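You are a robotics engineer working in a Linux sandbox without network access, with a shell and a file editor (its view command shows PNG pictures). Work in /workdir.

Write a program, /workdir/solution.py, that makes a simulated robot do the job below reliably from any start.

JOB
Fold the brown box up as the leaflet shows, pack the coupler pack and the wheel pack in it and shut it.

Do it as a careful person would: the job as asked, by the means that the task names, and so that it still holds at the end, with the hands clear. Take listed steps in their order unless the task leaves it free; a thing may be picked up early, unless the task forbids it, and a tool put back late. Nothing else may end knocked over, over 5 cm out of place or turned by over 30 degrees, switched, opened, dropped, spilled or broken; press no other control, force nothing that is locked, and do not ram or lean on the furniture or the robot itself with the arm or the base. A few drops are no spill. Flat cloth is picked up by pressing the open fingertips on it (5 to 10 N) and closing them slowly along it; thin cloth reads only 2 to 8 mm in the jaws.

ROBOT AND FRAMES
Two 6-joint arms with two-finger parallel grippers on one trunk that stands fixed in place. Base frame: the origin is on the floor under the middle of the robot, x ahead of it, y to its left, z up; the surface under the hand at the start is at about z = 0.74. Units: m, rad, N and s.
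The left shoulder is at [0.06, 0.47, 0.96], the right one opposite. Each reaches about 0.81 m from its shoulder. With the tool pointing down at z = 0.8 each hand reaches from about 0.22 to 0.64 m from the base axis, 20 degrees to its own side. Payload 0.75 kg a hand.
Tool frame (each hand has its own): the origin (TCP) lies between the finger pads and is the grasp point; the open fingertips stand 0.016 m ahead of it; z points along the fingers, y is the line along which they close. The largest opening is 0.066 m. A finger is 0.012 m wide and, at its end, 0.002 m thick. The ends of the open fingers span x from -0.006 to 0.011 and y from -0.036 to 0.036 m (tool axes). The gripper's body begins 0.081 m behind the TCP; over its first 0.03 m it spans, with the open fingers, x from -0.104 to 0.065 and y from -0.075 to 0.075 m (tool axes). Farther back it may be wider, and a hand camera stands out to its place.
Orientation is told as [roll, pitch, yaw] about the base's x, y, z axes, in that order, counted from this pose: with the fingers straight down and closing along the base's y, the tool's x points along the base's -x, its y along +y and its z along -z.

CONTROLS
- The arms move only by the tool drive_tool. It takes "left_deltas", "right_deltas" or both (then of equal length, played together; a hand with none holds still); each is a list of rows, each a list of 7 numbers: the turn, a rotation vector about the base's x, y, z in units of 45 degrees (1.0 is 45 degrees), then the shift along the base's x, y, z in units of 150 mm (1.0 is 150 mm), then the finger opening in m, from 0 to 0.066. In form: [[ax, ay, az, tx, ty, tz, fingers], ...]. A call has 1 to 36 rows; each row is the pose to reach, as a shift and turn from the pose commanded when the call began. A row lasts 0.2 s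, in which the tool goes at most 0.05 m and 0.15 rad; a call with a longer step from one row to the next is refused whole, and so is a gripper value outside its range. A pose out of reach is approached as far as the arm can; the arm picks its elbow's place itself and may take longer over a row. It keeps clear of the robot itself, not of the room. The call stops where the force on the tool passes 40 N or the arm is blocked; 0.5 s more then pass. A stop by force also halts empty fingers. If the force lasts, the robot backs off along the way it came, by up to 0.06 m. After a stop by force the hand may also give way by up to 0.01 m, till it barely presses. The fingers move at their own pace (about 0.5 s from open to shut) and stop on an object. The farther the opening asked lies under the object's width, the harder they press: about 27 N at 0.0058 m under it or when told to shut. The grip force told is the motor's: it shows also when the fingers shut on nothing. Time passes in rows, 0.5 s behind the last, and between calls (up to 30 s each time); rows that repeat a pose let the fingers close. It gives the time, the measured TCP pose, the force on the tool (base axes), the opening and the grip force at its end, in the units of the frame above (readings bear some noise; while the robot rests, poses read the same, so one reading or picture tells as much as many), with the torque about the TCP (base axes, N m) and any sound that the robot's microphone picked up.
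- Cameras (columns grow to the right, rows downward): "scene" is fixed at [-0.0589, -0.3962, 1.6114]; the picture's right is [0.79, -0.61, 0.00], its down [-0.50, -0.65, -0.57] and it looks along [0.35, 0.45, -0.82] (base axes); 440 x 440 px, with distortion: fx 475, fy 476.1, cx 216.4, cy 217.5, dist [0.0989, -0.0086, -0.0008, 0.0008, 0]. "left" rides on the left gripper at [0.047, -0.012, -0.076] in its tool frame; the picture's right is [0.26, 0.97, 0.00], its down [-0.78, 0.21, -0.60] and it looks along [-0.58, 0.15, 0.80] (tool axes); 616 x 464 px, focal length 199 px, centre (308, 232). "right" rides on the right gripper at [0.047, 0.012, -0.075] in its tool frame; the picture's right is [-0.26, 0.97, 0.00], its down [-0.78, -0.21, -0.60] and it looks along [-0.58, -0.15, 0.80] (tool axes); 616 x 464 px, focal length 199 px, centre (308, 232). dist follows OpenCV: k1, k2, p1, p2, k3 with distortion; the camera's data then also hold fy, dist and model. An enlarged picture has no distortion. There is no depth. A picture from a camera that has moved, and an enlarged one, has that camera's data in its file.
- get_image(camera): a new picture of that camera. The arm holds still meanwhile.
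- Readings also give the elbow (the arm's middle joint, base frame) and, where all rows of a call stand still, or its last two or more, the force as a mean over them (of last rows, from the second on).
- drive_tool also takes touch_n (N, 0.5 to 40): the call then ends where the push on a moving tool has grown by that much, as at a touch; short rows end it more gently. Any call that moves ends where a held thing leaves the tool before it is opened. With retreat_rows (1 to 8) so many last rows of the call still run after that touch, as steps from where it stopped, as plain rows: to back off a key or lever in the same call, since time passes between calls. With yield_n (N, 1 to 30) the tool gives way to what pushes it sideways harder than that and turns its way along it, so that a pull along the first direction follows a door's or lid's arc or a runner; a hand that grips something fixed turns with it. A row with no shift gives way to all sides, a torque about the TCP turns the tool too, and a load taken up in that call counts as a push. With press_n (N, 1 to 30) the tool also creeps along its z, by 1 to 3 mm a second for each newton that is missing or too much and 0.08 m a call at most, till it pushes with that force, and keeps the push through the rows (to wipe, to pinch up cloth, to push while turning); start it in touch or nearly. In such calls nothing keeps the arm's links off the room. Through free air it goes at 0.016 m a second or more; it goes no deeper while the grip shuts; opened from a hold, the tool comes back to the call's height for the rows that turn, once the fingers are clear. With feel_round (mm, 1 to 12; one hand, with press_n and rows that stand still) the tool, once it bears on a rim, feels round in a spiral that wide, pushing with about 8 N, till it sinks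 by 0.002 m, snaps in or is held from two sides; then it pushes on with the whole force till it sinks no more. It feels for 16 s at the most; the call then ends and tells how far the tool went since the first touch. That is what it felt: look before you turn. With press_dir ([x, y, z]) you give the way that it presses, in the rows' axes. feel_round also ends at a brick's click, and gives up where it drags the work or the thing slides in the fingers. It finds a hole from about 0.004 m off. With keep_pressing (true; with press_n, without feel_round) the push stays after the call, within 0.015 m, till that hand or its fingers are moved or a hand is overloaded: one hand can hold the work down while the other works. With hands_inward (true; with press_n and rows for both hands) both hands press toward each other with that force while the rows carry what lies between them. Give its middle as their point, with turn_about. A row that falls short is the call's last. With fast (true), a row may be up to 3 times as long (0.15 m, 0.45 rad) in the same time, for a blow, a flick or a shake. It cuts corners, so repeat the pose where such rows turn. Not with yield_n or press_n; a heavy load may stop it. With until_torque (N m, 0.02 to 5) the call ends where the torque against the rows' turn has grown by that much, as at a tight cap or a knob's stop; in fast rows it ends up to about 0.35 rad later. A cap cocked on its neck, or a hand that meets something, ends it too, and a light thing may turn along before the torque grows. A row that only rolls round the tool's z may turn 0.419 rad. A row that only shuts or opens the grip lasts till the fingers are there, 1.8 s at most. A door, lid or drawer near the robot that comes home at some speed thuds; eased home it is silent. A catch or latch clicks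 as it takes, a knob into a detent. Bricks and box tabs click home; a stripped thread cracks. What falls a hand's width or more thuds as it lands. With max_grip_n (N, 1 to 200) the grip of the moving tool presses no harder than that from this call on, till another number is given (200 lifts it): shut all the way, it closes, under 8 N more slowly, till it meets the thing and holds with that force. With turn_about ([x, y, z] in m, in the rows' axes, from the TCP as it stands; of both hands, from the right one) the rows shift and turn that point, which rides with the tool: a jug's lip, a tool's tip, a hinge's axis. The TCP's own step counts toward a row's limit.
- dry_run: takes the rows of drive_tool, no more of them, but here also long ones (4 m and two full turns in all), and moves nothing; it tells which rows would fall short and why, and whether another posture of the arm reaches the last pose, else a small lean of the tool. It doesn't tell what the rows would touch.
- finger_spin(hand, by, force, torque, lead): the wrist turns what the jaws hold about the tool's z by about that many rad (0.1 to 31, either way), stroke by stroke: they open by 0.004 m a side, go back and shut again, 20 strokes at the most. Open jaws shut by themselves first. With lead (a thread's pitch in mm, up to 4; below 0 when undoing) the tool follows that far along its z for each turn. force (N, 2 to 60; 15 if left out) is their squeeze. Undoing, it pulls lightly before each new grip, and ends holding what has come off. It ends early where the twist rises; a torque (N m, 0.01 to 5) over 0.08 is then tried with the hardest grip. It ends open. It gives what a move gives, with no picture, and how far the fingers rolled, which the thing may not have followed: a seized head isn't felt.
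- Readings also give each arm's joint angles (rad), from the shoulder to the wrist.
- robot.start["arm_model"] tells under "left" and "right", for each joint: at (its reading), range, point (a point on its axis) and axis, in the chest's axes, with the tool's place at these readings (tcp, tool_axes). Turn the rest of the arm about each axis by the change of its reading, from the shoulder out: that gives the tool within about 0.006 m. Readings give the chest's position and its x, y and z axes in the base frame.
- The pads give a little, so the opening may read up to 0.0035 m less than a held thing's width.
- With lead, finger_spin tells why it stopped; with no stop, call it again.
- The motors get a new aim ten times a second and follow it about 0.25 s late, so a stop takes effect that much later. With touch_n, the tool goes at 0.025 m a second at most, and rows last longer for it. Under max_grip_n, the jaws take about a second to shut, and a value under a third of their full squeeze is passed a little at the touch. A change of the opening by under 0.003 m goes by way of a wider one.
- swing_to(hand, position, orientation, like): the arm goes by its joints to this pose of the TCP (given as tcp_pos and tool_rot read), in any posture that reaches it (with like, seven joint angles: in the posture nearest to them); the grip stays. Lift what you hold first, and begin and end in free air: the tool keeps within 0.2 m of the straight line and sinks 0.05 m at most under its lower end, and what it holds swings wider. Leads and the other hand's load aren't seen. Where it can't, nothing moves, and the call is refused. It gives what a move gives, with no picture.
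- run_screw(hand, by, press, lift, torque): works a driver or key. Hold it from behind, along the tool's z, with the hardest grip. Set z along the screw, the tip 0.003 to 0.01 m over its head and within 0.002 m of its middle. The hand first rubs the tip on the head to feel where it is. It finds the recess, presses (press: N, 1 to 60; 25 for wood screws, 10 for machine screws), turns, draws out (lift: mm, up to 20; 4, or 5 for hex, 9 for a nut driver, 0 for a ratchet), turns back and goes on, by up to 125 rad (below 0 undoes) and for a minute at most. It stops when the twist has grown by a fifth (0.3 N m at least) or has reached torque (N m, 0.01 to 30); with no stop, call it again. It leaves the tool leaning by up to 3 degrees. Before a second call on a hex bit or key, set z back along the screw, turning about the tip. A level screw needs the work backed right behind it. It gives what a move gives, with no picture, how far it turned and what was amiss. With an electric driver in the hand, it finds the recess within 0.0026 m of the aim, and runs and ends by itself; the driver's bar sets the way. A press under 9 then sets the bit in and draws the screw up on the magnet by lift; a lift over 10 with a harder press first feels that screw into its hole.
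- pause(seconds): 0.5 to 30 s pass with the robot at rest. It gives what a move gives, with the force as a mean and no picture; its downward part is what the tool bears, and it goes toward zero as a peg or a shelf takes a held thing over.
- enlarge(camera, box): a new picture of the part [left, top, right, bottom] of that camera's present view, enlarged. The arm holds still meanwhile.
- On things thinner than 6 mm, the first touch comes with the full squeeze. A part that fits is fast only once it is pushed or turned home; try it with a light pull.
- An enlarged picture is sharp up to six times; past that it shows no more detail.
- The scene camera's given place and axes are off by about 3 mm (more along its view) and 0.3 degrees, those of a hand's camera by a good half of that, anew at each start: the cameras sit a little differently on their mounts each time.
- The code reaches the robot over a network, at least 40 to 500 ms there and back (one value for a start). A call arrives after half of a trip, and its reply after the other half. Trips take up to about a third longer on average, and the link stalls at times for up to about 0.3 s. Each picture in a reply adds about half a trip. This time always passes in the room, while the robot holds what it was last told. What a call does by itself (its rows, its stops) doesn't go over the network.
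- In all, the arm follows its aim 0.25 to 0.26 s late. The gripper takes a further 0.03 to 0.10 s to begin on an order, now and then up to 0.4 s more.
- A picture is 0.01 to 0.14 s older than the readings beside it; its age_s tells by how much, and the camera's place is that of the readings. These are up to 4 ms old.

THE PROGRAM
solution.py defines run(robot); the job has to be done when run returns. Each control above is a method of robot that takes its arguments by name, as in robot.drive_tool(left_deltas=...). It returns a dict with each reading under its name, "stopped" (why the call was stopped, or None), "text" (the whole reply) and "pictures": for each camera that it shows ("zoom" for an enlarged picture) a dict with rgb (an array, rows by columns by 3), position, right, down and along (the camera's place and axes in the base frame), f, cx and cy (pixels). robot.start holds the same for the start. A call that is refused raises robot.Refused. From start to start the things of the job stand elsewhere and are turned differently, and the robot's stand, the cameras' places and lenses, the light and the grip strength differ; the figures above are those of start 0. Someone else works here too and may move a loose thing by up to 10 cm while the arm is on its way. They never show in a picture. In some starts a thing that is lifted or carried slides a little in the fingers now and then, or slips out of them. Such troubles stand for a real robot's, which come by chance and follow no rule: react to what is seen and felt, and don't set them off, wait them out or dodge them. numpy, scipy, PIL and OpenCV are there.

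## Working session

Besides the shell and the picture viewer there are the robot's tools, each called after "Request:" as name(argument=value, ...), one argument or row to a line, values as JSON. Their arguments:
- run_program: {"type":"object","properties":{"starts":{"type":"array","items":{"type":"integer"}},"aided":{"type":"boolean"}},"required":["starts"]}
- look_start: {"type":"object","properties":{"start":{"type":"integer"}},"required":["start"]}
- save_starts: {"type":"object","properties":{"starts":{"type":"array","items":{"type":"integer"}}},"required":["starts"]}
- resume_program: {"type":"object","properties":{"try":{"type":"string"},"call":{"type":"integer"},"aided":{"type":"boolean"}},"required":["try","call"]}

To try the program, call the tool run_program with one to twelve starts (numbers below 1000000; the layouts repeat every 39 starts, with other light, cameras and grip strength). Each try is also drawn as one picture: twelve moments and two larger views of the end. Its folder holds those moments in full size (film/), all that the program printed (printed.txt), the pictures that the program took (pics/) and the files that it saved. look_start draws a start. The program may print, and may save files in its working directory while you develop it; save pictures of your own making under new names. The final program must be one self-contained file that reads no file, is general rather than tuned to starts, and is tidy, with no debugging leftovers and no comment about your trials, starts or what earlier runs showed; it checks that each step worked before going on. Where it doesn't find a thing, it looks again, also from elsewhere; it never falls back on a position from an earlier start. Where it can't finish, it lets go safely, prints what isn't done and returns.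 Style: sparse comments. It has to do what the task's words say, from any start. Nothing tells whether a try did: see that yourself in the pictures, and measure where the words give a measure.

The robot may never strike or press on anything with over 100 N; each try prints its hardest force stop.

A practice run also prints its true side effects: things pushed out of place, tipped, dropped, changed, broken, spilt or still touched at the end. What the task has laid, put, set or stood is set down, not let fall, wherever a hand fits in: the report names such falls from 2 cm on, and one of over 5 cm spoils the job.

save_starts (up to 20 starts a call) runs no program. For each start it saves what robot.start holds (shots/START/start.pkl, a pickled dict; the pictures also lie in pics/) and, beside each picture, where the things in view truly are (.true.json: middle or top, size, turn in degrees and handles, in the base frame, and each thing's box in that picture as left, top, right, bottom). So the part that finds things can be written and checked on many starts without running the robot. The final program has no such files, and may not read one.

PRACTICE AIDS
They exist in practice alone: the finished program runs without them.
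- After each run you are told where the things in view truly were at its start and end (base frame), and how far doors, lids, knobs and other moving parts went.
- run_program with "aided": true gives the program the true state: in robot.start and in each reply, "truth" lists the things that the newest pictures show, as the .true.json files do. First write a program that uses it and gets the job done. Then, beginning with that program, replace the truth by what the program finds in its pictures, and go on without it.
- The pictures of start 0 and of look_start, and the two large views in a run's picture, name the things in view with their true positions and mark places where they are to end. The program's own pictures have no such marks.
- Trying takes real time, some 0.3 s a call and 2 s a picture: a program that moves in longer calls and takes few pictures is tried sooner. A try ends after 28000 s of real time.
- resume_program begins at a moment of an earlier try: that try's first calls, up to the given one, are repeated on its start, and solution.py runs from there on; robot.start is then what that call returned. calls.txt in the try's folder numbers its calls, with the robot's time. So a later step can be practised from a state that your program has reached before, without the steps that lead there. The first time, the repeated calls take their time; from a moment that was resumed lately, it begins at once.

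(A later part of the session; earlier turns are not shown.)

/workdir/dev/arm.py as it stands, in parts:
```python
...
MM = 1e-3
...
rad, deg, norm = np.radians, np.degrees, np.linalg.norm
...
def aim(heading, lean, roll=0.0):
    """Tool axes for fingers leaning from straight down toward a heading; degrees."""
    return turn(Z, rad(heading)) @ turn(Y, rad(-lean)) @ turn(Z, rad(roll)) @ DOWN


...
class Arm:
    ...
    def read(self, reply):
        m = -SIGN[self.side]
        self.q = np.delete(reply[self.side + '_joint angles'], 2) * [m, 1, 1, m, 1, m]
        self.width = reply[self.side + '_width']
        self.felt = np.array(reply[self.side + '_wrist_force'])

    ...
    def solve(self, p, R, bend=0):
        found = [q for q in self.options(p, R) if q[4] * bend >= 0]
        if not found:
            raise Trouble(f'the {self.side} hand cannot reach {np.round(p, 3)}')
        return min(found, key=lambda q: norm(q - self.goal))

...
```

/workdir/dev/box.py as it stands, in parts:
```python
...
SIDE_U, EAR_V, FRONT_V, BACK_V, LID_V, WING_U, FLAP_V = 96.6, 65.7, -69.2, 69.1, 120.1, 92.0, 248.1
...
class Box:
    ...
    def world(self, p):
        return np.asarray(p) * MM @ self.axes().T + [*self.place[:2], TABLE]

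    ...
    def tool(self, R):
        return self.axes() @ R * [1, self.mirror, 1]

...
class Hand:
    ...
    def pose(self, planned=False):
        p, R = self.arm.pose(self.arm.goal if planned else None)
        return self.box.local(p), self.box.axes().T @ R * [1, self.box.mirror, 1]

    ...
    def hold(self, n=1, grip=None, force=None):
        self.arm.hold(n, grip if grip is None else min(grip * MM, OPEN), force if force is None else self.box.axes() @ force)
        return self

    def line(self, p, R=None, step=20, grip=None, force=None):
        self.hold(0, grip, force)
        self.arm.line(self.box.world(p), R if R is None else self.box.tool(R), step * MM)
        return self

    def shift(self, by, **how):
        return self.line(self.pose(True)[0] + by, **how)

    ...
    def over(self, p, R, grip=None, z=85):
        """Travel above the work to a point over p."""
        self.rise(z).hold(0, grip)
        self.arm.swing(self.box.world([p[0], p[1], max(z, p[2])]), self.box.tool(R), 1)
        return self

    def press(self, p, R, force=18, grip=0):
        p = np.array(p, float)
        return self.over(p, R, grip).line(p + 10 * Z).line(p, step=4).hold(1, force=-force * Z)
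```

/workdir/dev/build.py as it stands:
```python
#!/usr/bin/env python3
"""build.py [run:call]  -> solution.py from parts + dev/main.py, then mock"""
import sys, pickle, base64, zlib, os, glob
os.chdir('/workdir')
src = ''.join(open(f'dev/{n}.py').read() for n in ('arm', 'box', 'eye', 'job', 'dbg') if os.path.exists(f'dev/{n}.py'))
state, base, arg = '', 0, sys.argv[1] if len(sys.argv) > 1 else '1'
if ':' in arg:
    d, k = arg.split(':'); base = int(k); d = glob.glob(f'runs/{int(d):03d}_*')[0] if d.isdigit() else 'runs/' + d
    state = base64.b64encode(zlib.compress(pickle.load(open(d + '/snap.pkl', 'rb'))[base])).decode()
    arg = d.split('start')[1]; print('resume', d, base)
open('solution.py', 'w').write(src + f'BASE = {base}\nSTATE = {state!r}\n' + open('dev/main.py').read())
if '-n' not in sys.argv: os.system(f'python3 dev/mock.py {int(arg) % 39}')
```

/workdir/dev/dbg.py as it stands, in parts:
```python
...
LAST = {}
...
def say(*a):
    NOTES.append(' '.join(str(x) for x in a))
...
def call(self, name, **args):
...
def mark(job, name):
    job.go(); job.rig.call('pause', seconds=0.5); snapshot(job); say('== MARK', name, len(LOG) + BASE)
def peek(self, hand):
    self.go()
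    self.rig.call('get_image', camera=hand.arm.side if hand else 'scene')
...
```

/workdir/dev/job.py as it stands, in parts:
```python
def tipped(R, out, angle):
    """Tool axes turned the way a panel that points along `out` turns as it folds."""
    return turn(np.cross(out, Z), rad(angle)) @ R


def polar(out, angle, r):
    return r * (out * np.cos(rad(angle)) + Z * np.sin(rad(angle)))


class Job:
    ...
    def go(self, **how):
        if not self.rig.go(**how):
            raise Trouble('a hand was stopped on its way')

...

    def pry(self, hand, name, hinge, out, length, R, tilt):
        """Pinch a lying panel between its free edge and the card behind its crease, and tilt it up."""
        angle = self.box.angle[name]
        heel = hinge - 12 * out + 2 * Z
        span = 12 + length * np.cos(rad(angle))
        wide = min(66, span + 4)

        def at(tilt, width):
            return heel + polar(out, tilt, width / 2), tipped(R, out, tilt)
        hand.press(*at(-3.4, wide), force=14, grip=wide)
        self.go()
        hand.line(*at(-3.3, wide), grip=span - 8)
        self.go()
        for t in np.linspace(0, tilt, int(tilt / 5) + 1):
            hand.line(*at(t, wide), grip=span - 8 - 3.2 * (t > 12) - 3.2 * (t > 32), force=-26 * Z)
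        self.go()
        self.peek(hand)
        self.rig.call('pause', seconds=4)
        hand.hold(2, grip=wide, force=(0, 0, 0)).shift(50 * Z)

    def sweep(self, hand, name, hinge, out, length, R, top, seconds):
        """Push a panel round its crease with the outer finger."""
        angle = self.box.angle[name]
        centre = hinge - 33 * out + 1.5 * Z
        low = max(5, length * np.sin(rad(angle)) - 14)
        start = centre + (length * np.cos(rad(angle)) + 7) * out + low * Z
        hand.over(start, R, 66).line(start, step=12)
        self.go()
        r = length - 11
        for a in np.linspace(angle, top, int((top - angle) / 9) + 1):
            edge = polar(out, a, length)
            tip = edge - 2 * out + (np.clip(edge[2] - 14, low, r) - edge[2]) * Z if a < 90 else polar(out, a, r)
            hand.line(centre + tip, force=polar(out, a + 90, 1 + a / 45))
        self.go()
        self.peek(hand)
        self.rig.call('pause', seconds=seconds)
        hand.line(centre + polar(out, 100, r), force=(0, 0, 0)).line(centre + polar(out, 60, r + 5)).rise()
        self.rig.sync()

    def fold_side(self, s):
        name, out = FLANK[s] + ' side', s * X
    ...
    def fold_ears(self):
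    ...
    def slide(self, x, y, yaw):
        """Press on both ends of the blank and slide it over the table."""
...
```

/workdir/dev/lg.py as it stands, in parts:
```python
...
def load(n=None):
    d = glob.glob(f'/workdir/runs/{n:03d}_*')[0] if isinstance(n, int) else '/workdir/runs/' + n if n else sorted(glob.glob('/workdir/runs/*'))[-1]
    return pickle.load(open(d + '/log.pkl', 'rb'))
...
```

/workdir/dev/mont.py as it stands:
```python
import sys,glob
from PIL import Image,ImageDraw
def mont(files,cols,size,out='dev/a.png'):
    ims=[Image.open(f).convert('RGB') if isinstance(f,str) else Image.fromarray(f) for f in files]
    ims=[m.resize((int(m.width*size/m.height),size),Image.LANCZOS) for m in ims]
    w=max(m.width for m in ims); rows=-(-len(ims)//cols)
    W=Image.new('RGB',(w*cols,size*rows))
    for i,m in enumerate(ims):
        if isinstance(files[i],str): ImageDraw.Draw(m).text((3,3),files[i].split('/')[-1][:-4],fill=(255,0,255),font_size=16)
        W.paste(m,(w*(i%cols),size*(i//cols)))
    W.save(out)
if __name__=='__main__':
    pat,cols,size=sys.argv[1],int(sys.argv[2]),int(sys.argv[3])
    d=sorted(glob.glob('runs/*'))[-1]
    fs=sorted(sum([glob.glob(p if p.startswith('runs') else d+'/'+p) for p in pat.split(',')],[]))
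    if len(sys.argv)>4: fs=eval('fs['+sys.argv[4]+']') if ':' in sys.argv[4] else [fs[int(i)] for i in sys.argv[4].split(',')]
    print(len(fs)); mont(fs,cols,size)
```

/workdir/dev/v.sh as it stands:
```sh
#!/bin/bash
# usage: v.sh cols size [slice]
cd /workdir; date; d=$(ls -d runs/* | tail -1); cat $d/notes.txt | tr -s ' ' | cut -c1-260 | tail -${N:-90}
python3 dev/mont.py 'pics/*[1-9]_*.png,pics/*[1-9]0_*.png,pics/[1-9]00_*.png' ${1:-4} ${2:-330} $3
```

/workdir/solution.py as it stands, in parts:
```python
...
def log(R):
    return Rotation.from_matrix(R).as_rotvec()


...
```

Request:
run_program(
  starts=[1],
  aided=true,
)

```text
start 1: the program ran to its end; ended at 18 s after 11 calls; force stops 1, the hardest at 43 N; side effects: none; picture: runs/024_start1/film.png
truly, at the start (base frame, m): brown box middle [0.357, -0.009, 0.741], turned -8.0 degrees; coupler pack middle [0.313, 0.369, 0.748], turned 94.0 degrees; brown box inside top [0.357, -0.008, 0.743], turned -8.0 degrees; wheel pack middle [0.481, -0.398, 0.748], turned 45.0 degrees; brown box inner wall middle [0.337, -0.16, 0.741], turned to -0.0 degrees (shut 90.0, open 0.0); brown box right front ear middle [0.465, -0.12, 0.741], turned to -0.0 degrees (shut 90.0, open 0.0); brown box wall top middle [0.34, -0.132, 0.741], turned to -0.0 degrees (shut 90.0, open 0.0); brown box front wall middle [0.344, -0.103, 0.741], turned to -0.0 degrees (shut 90.0, open 0.0); brown box back wall middle [0.37, 0.084, 0.741], turned to -0.0 degrees (shut 90.0, open 0.0); brown box lid middle [0.382, 0.173, 0.741], turned to -0.0 degrees (shut 90.0, open 0.0); brown box right side middle [0.478, -0.026, 0.741], turned to 0.0 degrees (shut 90.0, open 0.0); brown box left back ear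 middle [0.249, 0.1, 0.741], turned to 0.0 degrees (shut 90.0, open 0.0); brown box left lid wing middle [0.272, 0.191, 0.741], turned to 0.0 degrees (shut 90.0, open 0.0); brown box left front ear middle [0.223, -0.087, 0.741], turned to -0.0 degrees (shut 90.0, open 0.0); brown box lid flap middle [0.393, 0.257, 0.741], turned to 0.0 degrees (shut 90.0, open 0.0); brown box left side middle [0.236, 0.007, 0.741], turned to 0.0 degrees (shut 90.0, open 0.0)
truly, at the end (base frame, m): brown box middle [0.399, -0.071, 0.742], turned 3.0 degrees; coupler pack middle [0.313, 0.369, 0.748], turned 94.0 degrees; brown box inside top [0.399, -0.069, 0.743], turned 3.0 degrees; wheel pack middle [0.481, -0.398, 0.748], turned 45.0 degrees; brown box left side middle [0.277, -0.076, 0.742], turned to 0.0 degrees (shut 90.0, open 0.0); brown box left front ear middle [0.282, -0.171, 0.742], turned to 0.1 degrees (shut 90.0, open 0.0); brown box left back ear middle [0.273, 0.018, 0.742], turned to 0.0 degrees (shut 90.0, open 0.0); brown box front wall middle [0.404, -0.165, 0.742], turned to 0.0 degrees (shut 90.0, open 0.0); brown box lid middle [0.39, 0.113, 0.741], turned to 0.1 degrees (shut 90.0, open 0.0); brown box wall top middle [0.405, -0.194, 0.742], turned to 1.1 degrees (shut 90.0, open 0.0); brown box lid flap middle [0.386, 0.198, 0.742], turned to 0.1 degrees (shut 90.0, open 0.0); brown box back wall middle [0.395, 0.024, 0.742], turned to -0.1 degrees (shut 90.0, open 0.0); brown box inner wall middle [0.406, -0.222, 0.742], turned to -0.0 degrees (shut 90.0, open 0.0); brown box left lid wing middle [0.279, 0.111, 0.742], turned to 0.2 degrees (shut 90.0, open 0.0); brown box right lid wing middle [0.501, 0.122, 0.742], turned to 0.5 degrees (shut 90.0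, open 0.0); brown box right back ear middle [0.516, 0.029, 0.742], turned to 0.0 degrees (shut 90.0, open 0.0)
truly, parts that move: brown box inner wall turns from 90 (shut) to 0 (open) degrees: -0 at the start, -0 to -0 on the way, -0 at the end; brown box right front ear turns from 90 (shut) to 0 (open) degrees: -0 at the start, -0 to 0.1 on the way, 0.1 at the end; brown box wall top turns from 90 (shut) to 0 (open) degrees: -0 at the start, -0 to 1.1 on the way, 1.1 at the end; brown box front wall turns from 90 (shut) to 0 (open) degrees: -0 at the start, -0 to -0 on the way, 0 at the end; brown box back wall turns from 90 (shut) to 0 (open) degrees: -0 at the start, -0.2 to -0 on the way, -0.1 at the end; brown box lid turns from 90 (shut) to 0 (open) degrees: -0 at the start, -0 to 0.1 on the way, 0.1 at the end; brown box right side turns from 90 (shut) to 0 (open) degrees: 0 at the start, 0 to 0 on the way, 0 at the end; brown box left back ear turns from 90 (shut) to 0 (open) degrees: 0 at the start, 0 to 0 on the way, 0 at the end
```

```bash
cd /workdir && dev/v.sh 6 200; cat runs/024_start1/calls.txt | cut -c1-200
```

```text
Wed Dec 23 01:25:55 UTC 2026
357 -9 -7.6 
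1 t4 l: e 1,-0,-4 F 8,-4,-4 w66.0/0 r: e -1,0,-4 F 6,5,-3 w66.0/0
 2 pic r 357 -9 -7.7 
 3 pic l 357 -9 -7.7 
4 t7 l: e 1,-2,0 F 1,1,19 w0.0/23 r: e -1,1,-0 F -0,0,15 w0.0/23
5 t10 l: e 7,5,-0 F -6,12,17 w0.0/24 r: e -4,5,0 F -10,-2,14 w0.0/24
6 t12 l: e 2,-0,-3 F 8,-6,-3 w66.0/0 r: e -1,-1,-4 F 8,6,-4 w66.0/0
 7 pic r 399 -71 2.8 
 8 pic l 399 -71 2.8 
== MARK placed 9
10 t18 r: e -1,2,4 F 2,2,37 w65.6/0
11 t18 r: e -5,1,4 F -1,-1,0 w59.7/0 stopped in row 1 (right hand): the force on the tool passed its limit at 43 N (the readings are from after the stop); the commande
Traceback run:535 main:554 fold_side:399 pry:365 go:344 | self.go() | Trouble('a hand was stopped on its way') [-0.67, 0.32, 1.84, -0.62, 0.69, 1.22] [1.07, 0.55, 1.87, -0.09, 0.64, -0.53]
4
1 4.4 s drive_tool
2 4.5 s get_image
3 4.5 s get_image
4 7.4 s drive_tool
5 10.1 s drive_tool
6 12.3 s drive_tool
7 12.3 s get_image
8 12.5 s get_image
9 13.6 s pause
10 17.5 s drive_tool
11 18.3 s drive_tool
```

```bash
cd /workdir && python3 - <<'E'
import re
s=open('dev/box.py').read()
s+='''
    def landed(self):
        """Take the height at which the fingers came to rest as the planned one; tells the difference."""
        p, R = self.pose(True)
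        by = (self.pose()[0] - p) * Z
        self.arm.goal = self.arm.was = self.arm.solve(self.box.world(p + by), self.box.tool(R))
        return by
'''
open('dev/box.py','w').write(s)
s=open('dev/job.py').read()
s=s.replace('''        hand.press(*at(-3.4, wide), force=14, grip=wide)
        self.go()
        hand.line(*at(-3.3, wide), grip=span - 8)
        self.go()
''','''        hand.press(*at(-3.4, wide), force=5, grip=wide)
        self.go()
        heel += hand.landed()
        hand.hold(1, force=-14 * Z)
        self.go()
        hand.hold(1, grip=span - 8)
        self.go()
''').replace('force=-26 * Z','force=-20 * Z')
open('dev/job.py','w').write(s)
E
cat > dev/main.py <<'E'
Job.look = true_look
def main(job):
    job.fold_side(-1); mark(job, 'side'); job.fold_side(1)
    mark(job, 'sides')
    job.slide(0.375, 0, 0)
    job.fold_ears()
    mark(job, 'ears')
E
dev/build.py 24:9
```

```text
fold_side/sweep:396 hands -0@15/16
fold_side/pry:370 leaf55 -18@21/23
fold_side/pry:373 leaf55 -18@0/1
fold_side/pry:375 leaf55 -18@0/1
fold_side/pry:378 leaf55 -11@0/5
fold_side/sweep:390 leaf55 -12@20/21
fold_side/sweep:396 leaf55 -3@0/16 hands -0@15/16
fold_ears/fold_ear:430 platform -2@30/67
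fold_ears/fold_ear:430 platform -2@30/66
mock ok, 313 s
resume runs/024_start1 9
```

Request:
resume_program(
  try="024_start1",
  call=9,
  aided=true,
)

```text
start 1: the program ran to its end; ended at 26 s after 7 calls; force stops 1, the hardest at 40 N; side effects: spares box is still touched; spares box left side is still touched; picture: runs/025_start1/film.png
truly, at the start (base frame, m): brown box middle [0.357, -0.009, 0.741], turned -8.0 degrees; coupler pack middle [0.313, 0.369, 0.748], turned 94.0 degrees; brown box inside top [0.357, -0.008, 0.743], turned -8.0 degrees; wheel pack middle [0.481, -0.398, 0.748], turned 45.0 degrees; brown box inner wall middle [0.337, -0.16, 0.741], turned to -0.0 degrees (shut 90.0, open 0.0); brown box right front ear middle [0.465, -0.12, 0.741], turned to -0.0 degrees (shut 90.0, open 0.0); brown box wall top middle [0.34, -0.132, 0.741], turned to -0.0 degrees (shut 90.0, open 0.0); brown box front wall middle [0.344, -0.103, 0.741], turned to -0.0 degrees (shut 90.0, open 0.0); brown box back wall middle [0.37, 0.084, 0.741], turned to -0.0 degrees (shut 90.0, open 0.0); brown box lid middle [0.382, 0.173, 0.741], turned to -0.0 degrees (shut 90.0, open 0.0); brown box right side middle [0.478, -0.026, 0.741], turned to 0.0 degrees (shut 90.0, open 0.0); brown box left back ear middle [0.249, 0.1, 0.741], turned to 0.0 degrees (shut 90.0, open 0.0); brown box left lid wing middle [0.272, 0.191, 0.741], turned to 0.0 degrees (shut 90.0, open 0.0); brown box left front ear middle [0.223, -0.087, 0.741], turned to -0.0 degrees (shut 90.0, open 0.0); brown box lid flap middle [0.393, 0.257, 0.741], turned to 0.0 degrees (shut 90.0, open 0.0); brown box left side middle [0.236, 0.007, 0.741], turned to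 0.0 degrees (shut 90.0, open 0.0)
truly, at the end (base frame, m): brown box middle [0.402, -0.071, 0.742], turned 2.0 degrees; coupler pack middle [0.313, 0.369, 0.748], turned 94.0 degrees; brown box inside top [0.402, -0.069, 0.743], turned 2.0 degrees; wheel pack middle [0.481, -0.398, 0.748], turned 45.0 degrees; brown box left side middle [0.28, -0.076, 0.742], turned to 0.1 degrees (shut 90.0, open 0.0); brown box left front ear middle [0.283, -0.171, 0.742], turned to 0.1 degrees (shut 90.0, open 0.0); brown box left back ear middle [0.276, 0.019, 0.742], turned to 0.5 degrees (shut 90.0, open 0.0); brown box front wall middle [0.405, -0.166, 0.742], turned to 0.1 degrees (shut 90.0, open 0.0); brown box lid middle [0.395, 0.113, 0.742], turned to -0.0 degrees (shut 90.0, open 0.0); brown box wall top middle [0.406, -0.195, 0.742], turned to 0.9 degrees (shut 90.0, open 0.0); brown box lid flap middle [0.392, 0.198, 0.742], turned to 0.1 degrees (shut 90.0, open 0.0); brown box inner wall middle [0.407, -0.223, 0.742], turned to 0.0 degrees (shut 90.0, open 0.0); brown box back wall middle [0.398, 0.024, 0.742], turned to 0.0 degrees (shut 90.0, open 0.0); brown box left lid wing middle [0.284, 0.112, 0.742], turned to 0.2 degrees (shut 90.0, open 0.0); brown box right lid wing middle [0.506, 0.12, 0.742], turned to 0.5 degrees (shut 90.0, open 0.0); brown box right back ear middle [0.52, 0.027, 0.742], turned to 0.1 degrees (shut 90.0, open 0.0)
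truly, parts that move: brown box inner wall turns from 90 (shut) to 0 (open) degrees: -0 at the start, -0 to -0 on the way, 0 at the end; brown box right front ear turns from 90 (shut) to 0 (open) degrees: -0 at the start, -0 to 0.1 on the way, 0.1 at the end; brown box wall top turns from 90 (shut) to 0 (open) degrees: -0 at the start, -0 to 1.1 on the way, 0.9 at the end; brown box front wall turns from 90 (shut) to 0 (open) degrees: -0 at the start, -0 to 0.1 on the way, 0.1 at the end; brown box back wall turns from 90 (shut) to 0 (open) degrees: -0 at the start, -0.2 to -0 on the way, 0 at the end; brown box lid turns from 90 (shut) to 0 (open) degrees: -0 at the start, -0 to 0.1 on the way, -0 at the end; brown box right side turns from 90 (shut) to 0 (open) degrees: 0 at the start, 0 to 0 on the way, 0 at the end; brown box left back ear turns from 90 (shut) to 0 (open) degrees: 0 at the start, 0 to 0.5 on the way, 0.5 at the end
```

```bash
cd /workdir && dev/v.sh 6 200
```

```text
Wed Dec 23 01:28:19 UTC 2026
10 t18 r: e -0,2,5 F -0,-2,28 w66.0/0
11 t18 r: e -1,1,-1 F 4,7,24 w65.5/0
12 t19 r: e -6,1,-2 F -3,2,24 w54.6/1
13 t21 r: e -4,0,-6 F -11,-7,21 w49.5/0
 14 pic r 399 -70 2.8 
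16 t26 r: e -123,70,-116 F 4,5,7 w52.7/0 BRANCH stopped in row 2 (right hand): the force on the tool passed its limit at 40 N (the readings are from after the stop); the commande
Traceback run:545 main:560 fold_side:411 true_look:524 go:351 | self.go() | Trouble('a hand was stopped on its way') [-0.67, 0.32, 1.84, -0.62, 0.69, 1.22] [0.91, 0.68, 1.61, 0.29, 1.05, -0.92]
1
```

```bash
cd /workdir && cat dev/lg.py dev/mont.py; python3 - <<'E'
import sys; sys.path.insert(0,'dev')
import pickle, numpy as np
np.set_printoptions(precision=1,suppress=True,linewidth=200)
S={}; exec(open('solution.py').read(),S)
L=pickle.load(open('runs/025_start1/log.pkl','rb'))
box=S['Box'](0.399,-0.071,np.radians(2.8),1)
for name,args,r,arms in L:
    a=S['Arm'].__new__(S['Arm']); vars(a).update(arms['right']); h=S['Hand'](a,box)
    p,R=h.pose(); pg,Rg=h.pose(True)
    print(name,p,'tips',p+R[:,1]*a.width*500,p-R[:,1]*a.width*500,'rot err',np.degrees(S['log'](R@Rg.T)), 'dq',(a.q-a.goal)*1000, r.get('right_torque'))
print(L[-1][2]['text'][:600])
E
```

```text
import pickle, glob, sys, os
exec(''.join(open(f'/workdir/dev/{n}.py').read() for n in ('arm', 'box', 'eye', 'job', 'dbg') if os.path.exists(f'/workdir/dev/{n}.py')))
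def load(n=None):
    d = glob.glob(f'/workdir/runs/{n:03d}_*')[0] if isinstance(n, int) else '/workdir/runs/' + n if n else sorted(glob.glob('/workdir/runs/*'))[-1]
    return pickle.load(open(d + '/log.pkl', 'rb'))
def arm_at(e, side):
    a = Arm.__new__(Arm); vars(a).update(e[3][side]); return a
import sys,glob
from PIL import Image,ImageDraw
def mont(files,cols,size,out='dev/a.png'):
    ims=[Image.open(f).convert('RGB') if isinstance(f,str) else Image.fromarray(f) for f in files]
    ims=[m.resize((int(m.width*size/m.height),size),Image.LANCZOS) for m in ims]
    w=max(m.width for m in ims); rows=-(-len(ims)//cols)
    W=Image.new('RGB',(w*cols,size*rows))
    for i,m in enumerate(ims):
        if isinstance(files[i],str): ImageDraw.Draw(m).text((3,3),files[i].split('/')[-1][:-4],fill=(255,0,255),font_size=16)
        W.paste(m,(w*(i%cols),size*(i//cols)))
    W.save(out)
if __name__=='__main__':
    pat,cols,size=sys.argv[1],int(sys.argv[2]),int(sys.argv[3])
    d=sorted(glob.glob('runs/*'))[-1]
    fs=sorted(sum([glob.glob(p if p.startswith('runs') else d+'/'+p) for p in pat.split(',')],[]))
    if len(sys.argv)>4: fs=eval('fs['+sys.argv[4]+']') if ':' in sys.argv[4] else [fs[int(i)] for i in sys.argv[4].split(',')]
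    print(len(fs)); mont(fs,cols,size)
drive_tool [-117.7  -32.5    4.7] tips [-150.6  -32.7    2.2] [-84.8 -32.4   7.3] rot err [-0.2 -1.1  0.2] dq [ 12.7 -10.5  -1.1 -30.1   5.3  31.3] [-0.78, 1.15, 0.08]
drive_tool [-118.8  -33.5    3.9] tips [-151.4  -33.6    1.5] [-86.1 -33.4   6.2] rot err [-0.1 -0.8  0.2] dq [ 10.7   1.1   2.9 -21.9  -8.2  24.3] [-0.47, 0.92, 0.04]
drive_tool [-123.4  -33.8    3.1] tips [-150.7  -33.9    1.4] [-96.2 -33.8   4.9] rot err [-0.5 -0.3  0.1] dq [ 17.7   1.1   5.9 -14.9  -1.2  27.3] [-0.28, 0.72, -0.02]
drive_tool [-119.3  -34.1   11.9] tips [-142.7  -34.5   19.9] [-95.8 -33.8   4. ] rot err [-0.4 -1.3  1. ] dq [ 18.1   2.7  14.5 -19.1 -29.4   7. ] [-0.07, -0.41, 0.02]
get_image [-119.3  -34.1   11.9] tips [-142.7  -34.5   19.9] [-95.8 -33.8   4. ] rot err [-0.4 -1.3  1. ] dq [ 18.1   2.7  14.5 -19.1 -29.4   7. ] None
pause [-118.9  -33.7   12.5] tips [-142.1  -34.    20.5] [-95.7 -33.5   4.5] rot err [-0.5 -0.9  0.9] dq [ 16.1   5.7   7.5 -16.1 -20.4   7. ] [-0.09, -0.4, -0.04]
drive_tool [-119.   -33.5   13.7] tips [-143.8  -33.5   22.5] [-94.2 -33.4   4.9] rot err [-28.2  19.1   5.1] dq [ 407.7  392.6 -274.4 -346.7  242.9  647.6] [-0.21, 0.01, 0.01]
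clock: 26.4
left_tcp_pos: [0.3861, 0.1215, 0.8865]
left_tool_rot: [0.005, -0.533, -1.454]
left_wrist_force: [-2.4, 2.2, -1.3]
left_torque: [-0.13, -0.2, 0.14]
left_width: 0.066
left_grasp_force: 0.1
left_joint angles: [0.67, 0.319, 0.0, 1.845, 0.606, 0.672, -1.204]
left_elbow: [0.1779, 0.3771, 1.2259]
right_tcp_pos: [0.2836, -0.1054, 0.7662]
right_tool_rot: [0.306, -0.037, 1.653]
right_wrist_force: [4.4, 5.0, 6.7]
right_torque: [-0.21, 0.01, 0.01]
right_width: 0.0527
right_grasp_force: 0.1
right_joint angles: [0.906, 0.682, 0.0, 1.611, 0.286, 1.051, -0.92]
right_elbow: [0.205, -0.285, 1.1549]
```

View /workdir/runs/025_start1/film.png

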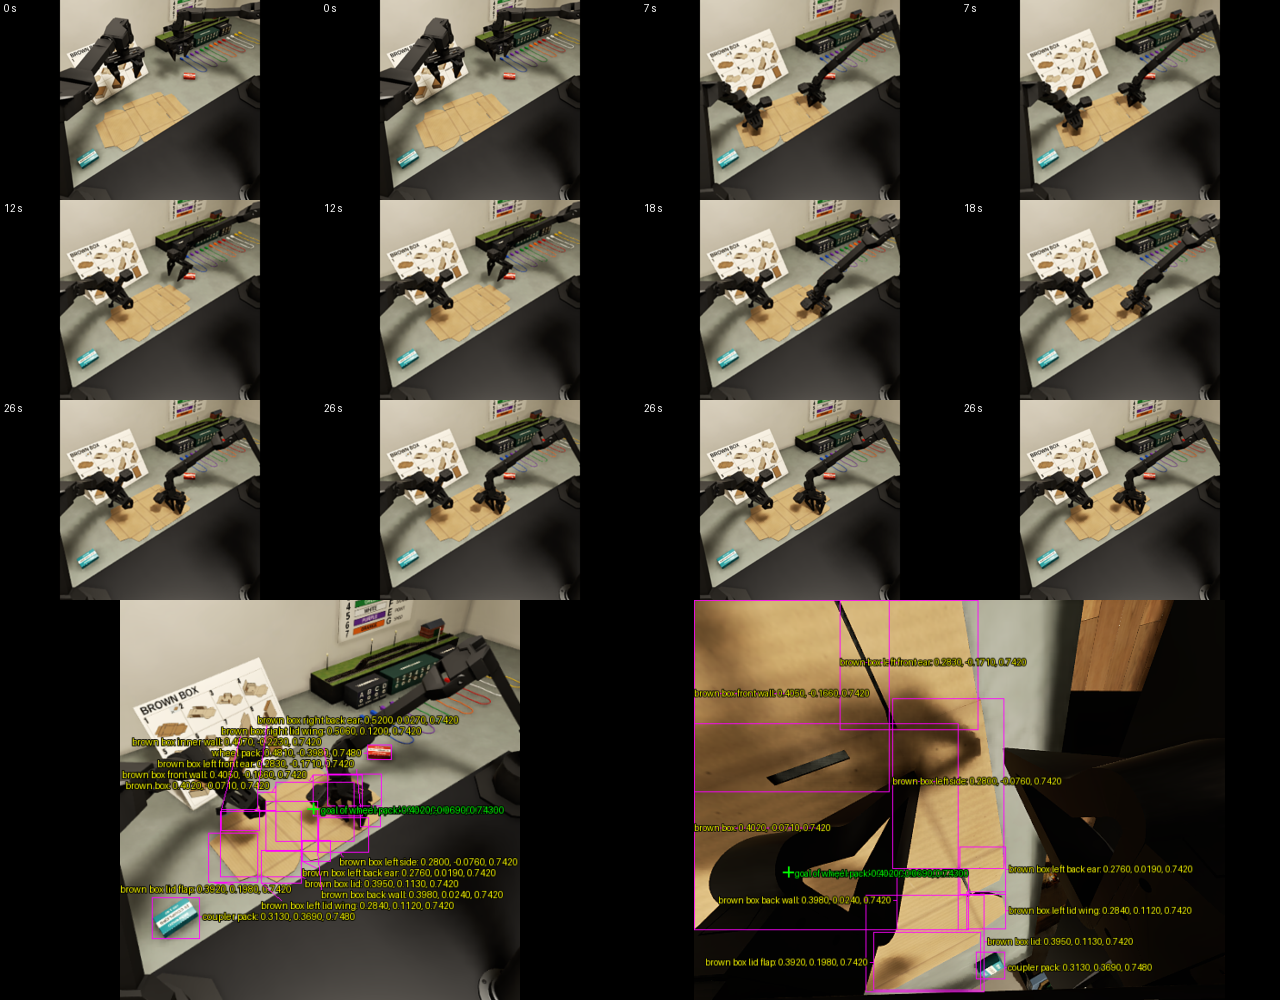

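```bash
cd /workdir && ls dev/old runs | tr '\n' ' '; for i in 018 019 020 021 022 023; do echo "-- $i"; cat runs/${i}_*/notes.txt 2>/dev/null | cut -c1-110 | grep -v "pic" | tail -12; done | head -70; ls runs/021*
```

```text
dev/old: cal3.py cal4.py cal5.py cal6.py cal7.py e1.py e2.py e3.py e4.py e5.py e6.py e7.py e8.py e9.py hand.py kin0.py trk.py trk2.py  runs: 003_start8 004_start8 005_start1 005_start8 006_start8 007_start8 008_start1 009_start1 010_start1 011_start1 012_start1 013_start1 014_start1 015_start1 016_start1 017_start1 018_start1 019_start1 020_start1 021_start1 022_start1 023_start1 024_start1 025_start1 -- 018
1 drive 6.8 l: e[ 4.5 -0.1 -0.8] F[-9.  5.  3.] w66.0/0 r: e[-0.7  1.2 -0.2] F[ 9.  8. 22.] w65.6/0
2 drive 8.1 r: e[-0.1 -1.   0.6] F[ 8.  8. 18.] w58.7/12
4 drive 9.8 r: e[-4.  -5.3 -0.7] F[13. 11. 19.] w57.5/14
6 drive 11.6 r: e[-5.7 -5.1 -2.9] F[ 8.  9. 21.] w46.7/0
8 drive 13.4 r: e[-4.2 -4.  -3.3] F[-2. -8. 36.] w44.7/0
10 drive 14.6 r: e[ 0.3 -5.6 -3.8] F[0. 0. 4.] w46.1/0 stopped in row 2 (right hand): the force on the tool pa
12 drive 18.0 r: e[ 2.9  7.3 17.3] F[-10. -10.  -0.] w66.0/0
14 pause 38.6
-- 019
6 drive 53.2 r: e[3.2 1.4 5.9] F[-10.  -9.   2.] w66.0/0
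8 drive 55.5 r: e[1.4 1.9 3.3] F[11. 10. -4.] w66.0/0
10 drive 56.5 r: e[2.5 0.9 4.7] F[-10.  -9.   1.] w66.0/0
12 drive 59.2 r: e[1.  2.6 2.6] F[ 9.  9. -4.] w66.0/0
14 drive 60.5 r: e[1.3 0.7 4.9] F[-10.  -9.   2.] w66.0/0
16 drive 63.4 r: e[0.7 2.4 2.9] F[ 9.  9. -3.] w66.0/0
18 drive 64.8 r: e[2.2 0.7 4.7] F[-10.  -9.   2.] w66.0/0
20 drive 68.1 r: e[1.7 2.6 3.6] F[ 8.  9. -4.] w66.0/0
22 drive 69.8 r: e[2.8 1.3 4.5] F[-10.  -9.   1.] w66.0/0
24 drive 73.1 r: e[1.  1.7 2.6] F[ 8.  9. -4.] w66.0/0
26 drive 74.8 r: e[2.5 1.3 4.8] F[-10.  -9.   2.] w66.0/0
28 pause 95.5
-- 020
8 drive 54.6 r: e[3.3 0.8 5.7] F[-9. -9.  2.] w66.0/0
10 drive 56.7 r: e[ 8.9 -2.1  4. ] F[13.  8. -4.] w66.0/0
12 drive 57.8 r: e[2.9 1.3 5.8] F[-9. -8.  1.] w66.0/0
14 drive 60.5 r: e[ 7.3 -2.   1.9] F[12.  7. -5.] w66.0/0
16 drive 61.8 r: e[3.3 1.9 5. ] F[-9. -8.  3.] w66.0/0
18 drive 64.7 r: e[ 7.3 -0.7  3.7] F[11. 10. -4.] w66.0/0
20 drive 66.2 r: e[1.7 1.6 5. ] F[-9. -8.  2.] w66.0/0
22 drive 69.6 r: e[7.1 0.2 5.1] F[11.  9. -4.] w66.0/0
24 drive 71.3 r: e[1.8 1.7 4.6] F[-9. -8.  1.] w66.0/0
26 drive 74.6 r: e[6.7 0.  4.8] F[11.  9. -4.] w66.0/0
28 drive 76.3 r: e[2.1 2.  4.4] F[-9. -8.  3.] w66.0/0
30 pause 97.0
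-- 021
1 drive 98.0 r: e[ -2.4  -4.6 -10.8] F[10.  9. -4.] w66.0/0
2 drive 100.1 r: e[ 5.9 -1.   1.5] F[11.  8. -3.] w66.0/0
4 pause 130.8
6 drive 132.5 r: e[0.5 0.8 1.7] F[-8. -8.  2.] w66.0/0
8 drive 135.6 r: e[14.1 -2.6  6. ] F[14.  7. -1.] w66.0/0
10 drive 137.4 r: e[1.6 0.7 2.3] F[-10.  -8.   1.] w66.0/0
12 drive 140.9 r: e[12.  -1.  12.7] F[ 4. -7. 17.] w66.0/0
14 drive 142.9 r: e[ 1.  -0.1  1.5] F[-9. -8.  1.] w66.0/0
16 drive 146.6 r: e[13.7  0.5 18.6] F[ 1. -8. 21.] w65.8/0
18 drive 148.6 r: e[ 2.7 -0.4  1.5] F[-5. -4.  2.] w66.0/0
20 pause 179.3
-- 022
1 drive 4.6 l: e[ 0.  -0.2 -3.6] F[-0.  0.  2.] w66.0/0 r: e[-0.8  0.1 -3.6] F[ 7.  1. -4.] w66.0/0
3 drive 8.7 l: e[ 1.1 -0.5 -2.8] F[ 6. -6. -4.] w66.0/0
5 drive 10.6 l: e[ 1.4 -0.7 -1.8] F[ 4. -5. -4.] w0.0/23
7 drive 18.0 l: e[ 0.8 -3.  -0.6] F[-3.  2.  3.] w66.0/0 r: e[ 1.4  1.6 -2.7] F[ 2. -0. -4.] w66.0/0
0.0 h-90 0.2599999999999999 lear posture reaches the last pose from here; it does with the tool turned by [0.0
0.0 h0 0.23999999999999988 r posture reaches the last pose from here; it does with the tool turned by [-0.192,
0.0 h0l30 0.2799999999999999 osture reaches the last pose from here; it does with the tool turned by [-0.332, 
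0.2 h-90 0.2599999999999999 lear posture reaches the last pose from here; it does with the tool turned by [0.0
0.2 h0 0.23999999999999988 r posture reaches the last pose from here; it does with the tool turned by [-0.192,
0.2 h0l30 0.2799999999999999 osture reaches the last pose from here; it does with the tool turned by [-0.332, 
-- 023
26 t52 r: e -7,-3,-1 F 10,11,11 w50.7/0
29 t60 r: e 1,-0,-4 F 6,6,-3 w65.6/0
31 t65 r: e -1,1,1 F 8,6,22 w66.0/0
32 t66 r: e -3,-0,1 F 12,13,11 w54.4/0
33 t68 r: e -7,-3,-1 F 9,11,10 w50.5/0
36 t76 r: e 2,0,-4 F 7,6,-3 w66.0/0
39 t85 l: e 1,-3,3 F -2,6,26 w0.0/24
40 t90 r: e -2,3,-1 F 2,2,3 w66.0/0
41 t94 r: e -8,-1,-7 F 8,10,-4 w66.0/0
45 t114 l: e 0,-0,-4 F 8,-5,-4 w66.0/0 r: e -1,-1,-4 F 6,5,-3 w66.0/0
48 t117 r: e 0,0,14 F -0,0,3 w66.0/0 right hand out of reach, approached as far as the arm can: row 12 (row 12
calls.txt
film
film.png
log.pkl
notes.txt
pics
printed.txt
solution.py
```

```bash
cd /workdir && python3 - <<'E'
s=open('dev/job.py').read()
a=s.index('    def pry('); b=s.index('    def sweep(')
s=s[:a]+'''    def pry(self, hand, name, hinge, out, length, R, tilt):
        """Pinch a lying panel between its free edge and the card behind its crease, and tilt it up."""
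        edge = length * np.cos(rad(self.box.angle[name]))
        heel = hinge + (edge - 61) * out + 3 * Z

        def at(tilt, width=66):
            return heel + polar(out, tilt, width / 2), tipped(R, out, tilt)

        def tips():
            p, axes = hand.pose()
            half = axes[:, 1] * np.sign(axes[:, 1] @ out) * hand.arm.width / MM / 2
            return p - half, p + half
        p, low = at(-6)
        hand.press(p + Z, low, force=6, grip=66)
        self.go()
        hand.landed()
        table = tips()[1][2]
        heel[2] = table + 3
        hand.line(*at(0), force=-14 * Z)
        self.go()
        slope = 0.0
        say('  tips', table, *tips())
        for _ in range(4):
            high = tips()[1][2] - table - 0.4
            if abs(high) < 0.35:
                break
            slope -= deg(high / 66)
            hand.line(*at(slope))
            self.go()
            say('  tips', slope, *tips())
        span = (hinge - tips()[0]) @ out + edge
        hand.line(*at(slope, span - 3), grip=span - 7)
        self.go()
        say('  span', span, *tips())
        for t in np.linspace(0, tilt, int(tilt / 6) + 1)[1:]:
            hand.line(*at(t, span - 3), grip=span - 7 - 3.2 * (t > 25), force=-18 * Z)
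        self.go()
        self.peek(hand)
        say('  tips', *tips())
        self.rig.call('pause', seconds=3)
        self.peek(hand)
        hand.shift(50 * Z, force=(0, 0, 0))
        self.go()

'''+s[b:]
open('dev/job.py','w').write(s)
E
dev/build.py 24:9 | tail -2
```

```text
resume runs/024_start1 9
```

Request:
resume_program(
  try="024_start1",
  call=9,
  aided=true,
)

```text
start 1: the program ran to its end; ended at 115 s after 56 calls; force stops 0; side effects: none; picture: runs/026_start1/film.png
truly, at the start (base frame, m): brown box middle [0.357, -0.009, 0.741], turned -8.0 degrees; coupler pack middle [0.313, 0.369, 0.748], turned 94.0 degrees; brown box inside top [0.357, -0.008, 0.743], turned -8.0 degrees; wheel pack middle [0.481, -0.398, 0.748], turned 45.0 degrees; brown box inner wall middle [0.337, -0.16, 0.741], turned to -0.0 degrees (shut 90.0, open 0.0); brown box right front ear middle [0.465, -0.12, 0.741], turned to -0.0 degrees (shut 90.0, open 0.0); brown box wall top middle [0.34, -0.132, 0.741], turned to -0.0 degrees (shut 90.0, open 0.0); brown box front wall middle [0.344, -0.103, 0.741], turned to -0.0 degrees (shut 90.0, open 0.0); brown box back wall middle [0.37, 0.084, 0.741], turned to -0.0 degrees (shut 90.0, open 0.0); brown box lid middle [0.382, 0.173, 0.741], turned to -0.0 degrees (shut 90.0, open 0.0); brown box right side middle [0.478, -0.026, 0.741], turned to 0.0 degrees (shut 90.0, open 0.0); brown box left back ear middle [0.249, 0.1, 0.741], turned to 0.0 degrees (shut 90.0, open 0.0); brown box left lid wing middle [0.272, 0.191, 0.741], turned to 0.0 degrees (shut 90.0, open 0.0); brown box left front ear middle [0.223, -0.087, 0.741], turned to -0.0 degrees (shut 90.0, open 0.0); brown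 box lid flap middle [0.393, 0.257, 0.741], turned to 0.0 degrees (shut 90.0, open 0.0); brown box left side middle [0.236, 0.007, 0.741], turned to 0.0 degrees (shut 90.0, open 0.0)
truly, at the end (base frame, m): brown box middle [0.411, -0.07, 0.742], turned 2.0 degrees; coupler pack middle [0.313, 0.369, 0.748], turned 94.0 degrees; brown box inside top [0.411, -0.068, 0.743], turned 2.0 degrees; wheel pack middle [0.481, -0.398, 0.748], turned 45.0 degrees; brown box lid middle [0.404, 0.115, 0.742], turned to -0.0 degrees (shut 90.0, open 0.0); brown box wall top middle [0.415, -0.193, 0.742], turned to 0.6 degrees (shut 90.0, open 0.0); brown box front wall middle [0.414, -0.164, 0.742], turned to 0.1 degrees (shut 90.0, open 0.0); brown box inner wall middle [0.416, -0.222, 0.742], turned to -0.0 degrees (shut 90.0, open 0.0); brown box left front ear middle [0.315, -0.168, 0.767], turned to -0.0 degrees (shut 90.0, open 0.0); brown box lid flap middle [0.401, 0.2, 0.742], turned to 0.2 degrees (shut 90.0, open 0.0); brown box back wall middle [0.408, 0.025, 0.742], turned to 0.0 degrees (shut 90.0, open 0.0); brown box right lid wing middle [0.515, 0.122, 0.742], turned to 0.4 degrees (shut 90.0, open 0.0); brown box left lid wing middle [0.293, 0.114, 0.742], turned to 0.2 degrees (shut 90.0, open 0.0); brown box left back ear middle [0.308, 0.021, 0.767], turned to -0.0 degrees (shut 90.0, open 0.0); brown box right front ear middle [0.536, -0.16, 0.742], turned to 0.2 degrees (shut 90.0, open 0.0); brown box left side middle [0.311, -0.073, 0.767], turned to 83.0 degrees (shut 90.0, open 0.0)
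truly, parts that move: brown box inner wall turns from 90 (shut) to 0 (open) degrees: -0 at the start, -0 to -0 on the way, -0 at the end; brown box right front ear turns from 90 (shut) to 0 (open) degrees: -0 at the start, -0 to 0.2 on the way, 0.2 at the end; brown box wall top turns from 90 (shut) to 0 (open) degrees: -0 at the start, -0 to 1.1 on the way, 0.6 at the end; brown box front wall turns from 90 (shut) to 0 (open) degrees: -0 at the start, -0 to 0.5 on the way, 0.1 at the end; brown box back wall turns from 90 (shut) to 0 (open) degrees: -0 at the start, -0.7 to 0.1 on the way, 0 at the end; brown box lid turns from 90 (shut) to 0 (open) degrees: -0 at the start, -0.2 to 0.1 on the way, -0 at the end; brown box right side turns from 90 (shut) to 0 (open) degrees: 0 at the start, 0 to 1.2 on the way, 1.1 at the end; brown box left back ear turns from 90 (shut) to 0 (open) degrees: 0 at the start, -11.7 to 0 on the way, -0 at the end
```

```bash
cd /workdir && dev/v.sh 6 200
```

```text
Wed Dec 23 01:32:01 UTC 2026
10 t18 r: e 0,2,6 F -2,-4,27 w66.0/0
11 t18 r: e -0,1,-2 F -3,-4,16 w66.0/0
 tips 2.1976718183116053 [-85.9 -33.3 4.1] [-151.9 -33.9 3. ]
12 t19 r: e -0,1,-2 F 0,4,18 w65.6/0
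 tips -0.3783365234555931 [-86.3 -34.1 3.9] [-151.9 -34.5 2.5]
13 t20 r: e -3,1,-1 F -8,-6,19 w57.3/12
 span 60.52119324760629 [-88.6 -33.9 4.3] [-145.9 -34.4 3.6]
14 t22 r: e -1,0,-2 F -9,-7,23 w51.5/0
 15 pic r 398 -71 2.7 
 tips [-89.3 -34.5 4.4] [-138.1 -34.7 20.9]
 17 pic r 398 -71 2.8 
18 t27 r: e 0,-0,-3 F -0,0,-5 w53.4/0
19 t29 r: e -1,-1,-4 F 9,5,-2 w66.0/0
 20 pic r 398 -71 2.9 
21 t33 r: e -0,2,5 F -2,-3,27 w66.0/0
22 t34 r: e 0,1,-1 F -4,-5,16 w66.0/0
 tips 1.806758138927787 [-85.6 -33.6 4.6] [-151.6 -33.8 3.4]
23 t35 r: e 0,1,-0 F 5,8,8 w66.0/0
 tips -1.0684072427182787 [-85.5 -34.1 4.7] [-151.5 -34.6 2.8]
24 t36 r: e -0,0,-1 F 6,8,6 w65.5/0
 tips -1.552566456317447 [-86.4 -35.1 4.6] [-151.8 -34.8 1.9]
25 t36 r: e -5,-0,-1 F -9,-9,20 w55.9/7
 span 60.421141678867905 [-91.5 -35.2 3.9] [-147.4 -35.2 2.2]
26 t38 r: e -3,1,-1 F -12,-10,25 w54.7/4
 27 pic r 397 -71 2.4 ns=25
 tips [-90.2 -34. 4.5] [-142. -34.1 22.3]
 29 pic r 398 -71 2.5 
30 t43 r: e 1,1,-2 F 1,-0,-5 w53.6/0
31 t45 r: e -2,0,-4 F 8,4,-2 w65.5/0
 32 pic r 398 -71 2.6 ns=9
33 t49 r: e -0,2,6 F -3,-5,28 w65.6/1
34 t50 r: e -0,1,-2 F -4,-6,16 w65.5/0
 tips 2.203015102410954 [-85.8 -34. 3.9] [-151.3 -34.3 2.8]
35 t51 r: e -3,1,-0 F -9,-8,19 w58.0/15
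 span 60.4375930726096 [-87.9 -33.8 4.7] [-145.9 -34. 4.7]
36 t54 r: e -1,2,-4 F -13,-9,26 w50.0/0
 37 pic r 404 -70 2.0 ns=13
 tips [-88.9 -32.8 4.3] [-129.1 -32.8 34. ]
 39 pic r 405 -70 1.8 
40 t59 r: e 2,-0,-1 F 0,-0,-5 w50.2/0
41 t61 r: e -0,1,-3 F 7,4,-3 w66.0/0
 42 pic r 405 -71 2.2 
43 t65 r: e -0,1,5 F -2,-3,25 w66.0/0
44 t66 r: e -0,1,-1 F -3,-4,16 w66.0/0
 tips 1.6890392533073948 [-84.9 -34.3 3.8] [-150.9 -34.5 3. ]
45 t67 r: e 0,1,-1 F 4,8,12 w66.0/0
 tips -0.7833562764524208 [-84.4 -34.3 4.4] [-150.4 -34.7 2.7]
46 t68 r: e -0,0,-1 F 6,9,6 w66.0/0
 tips -1.3008275382539218 [-84.6 -34.3 4.4] [-150.6 -34.9 1.7]
47 t69 r: e -2,-0,-1 F -1,-0,6 w66.0/0
 tips -0.9748750605355375 [-86.1 -35. 4.1] [-152.1 -35.8 1.9]
48 t70 r: e -6,-1,-1 F -9,-10,22 w53.4/4
 span 59.43016942412191 [-91.7 -35.3 3.7] [-145.1 -35.4 2.8]
49 t72 r: e -0,3,-3 F -13,-10,26 w50.2/4
 50 pic r 409 -70 1.5 ns=56
 tips [-86.8 -32.2 4.8] [-127.5 -32.5 34.2]
 52 pic r 409 -70 1.4 
53 t77 r: e 1,-1,-2 F 1,1,-5 w49.0/0
54 t79 r: e -0,-1,-4 F 7,4,-3 w66.0/0
 55 pic r 412 -72 1.7 ns=28
57 t91 r: e -2,2,-1 F 0,2,3 w66.0/0
58 t94 r: e -1,3,-0 F -13,-9,7 w66.0/0
 59 pic r 413 -72 1.8 ns=137 nfe=-4 nbe=-4
62 t114 l: e 1,-0,-3 F 7,-6,-2 w65.6/0 r: e -1,-1,-3 F 7,3,-3 w66.0/0
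 63 pic r 411 -70 2.0 ns=83 nfe=-0 nbe=-0
 64 pic l 411 -70 2.0 
== MARK side 65
Traceback run:566 main:581 fold_side:430 pry:373 press:322 over:317 swing:148 solve:120 | hand.press(p + Z, low, force=6, grip=66) | Trouble('the right hand cannot reach [ 0.5 -0.1 0.8]') [-0.62, 0.38, 1.74, -0.62, 0.77, 1.3] [0.48, 0.31, 1.85, 0.63, 0.81, -1.
15
```

```bash
cd /workdir && cat > dev/main.py <<'E'
Job.look = true_look
def main(job):
    s = -1; out = s * X; hand = job.fore; R0 = aim(90, 2)
    hinge = np.array([s * SIDE_U, -35, 0])
    job.rear.press((-s * 45, 48, 7), aim(-90, 28, 180)); job.go()
    def tip():
        p, axes = hand.pose()
        return p + axes[:, 1] * np.sign(axes[:, 1] @ out) * hand.arm.width / MM / 2
    first = True
    for tilt, F in ((-7, 3), (-7, 5), (-7, 8), (-7, 12), (-12, 3), (-12, 5), (-12, 8)):
        R = tipped(R0, out, tilt); c = hinge - polar(out, tilt, 33)
        if first: hand.over(c + 56 * out, R, 66); first = False
        hand.line(c + 56 * out + 14 * Z, R).line(c + 56 * out + 1 * Z, step=4).hold(1, force=-3 * Z)
        job.go(); c = c + hand.landed() + Z; t0 = tip()
        hand.line(c + 50 * out, step=3, force=-F * out - 3 * Z); job.go(); t1 = tip()
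        for a in (4, 8, 12): hand.line(c + polar(out, a, 50), force=-F * out)
        job.go(); t2 = tip()
        say(tilt, F, t0, t1, t2)
        job.peek(hand); say('   ANGLE', LAST['box'].angle['near side'], deg(np.arcsin((t2[2] - t0[2]) / 50)).round(1))
        hand.shift(20 * out, force=(0, 0, 0)); job.look(hand)
E
dev/build.py 24:9 | tail -4
```

```text
Traceback run:566 main:597 | job.peek(hand); say('   ANGLE', LAST['box'].angle['near side'], deg(np.arcsin((t2[2] - t0[2]) / 50)).round(1)) | KeyError('box') [-0.79, 0.95, 1.16, -0.51, 0.72, -2.1] [1.07, 0.52, 1.88, -0.16, 0.62, -0.47]

resume runs/024_start1 9
```

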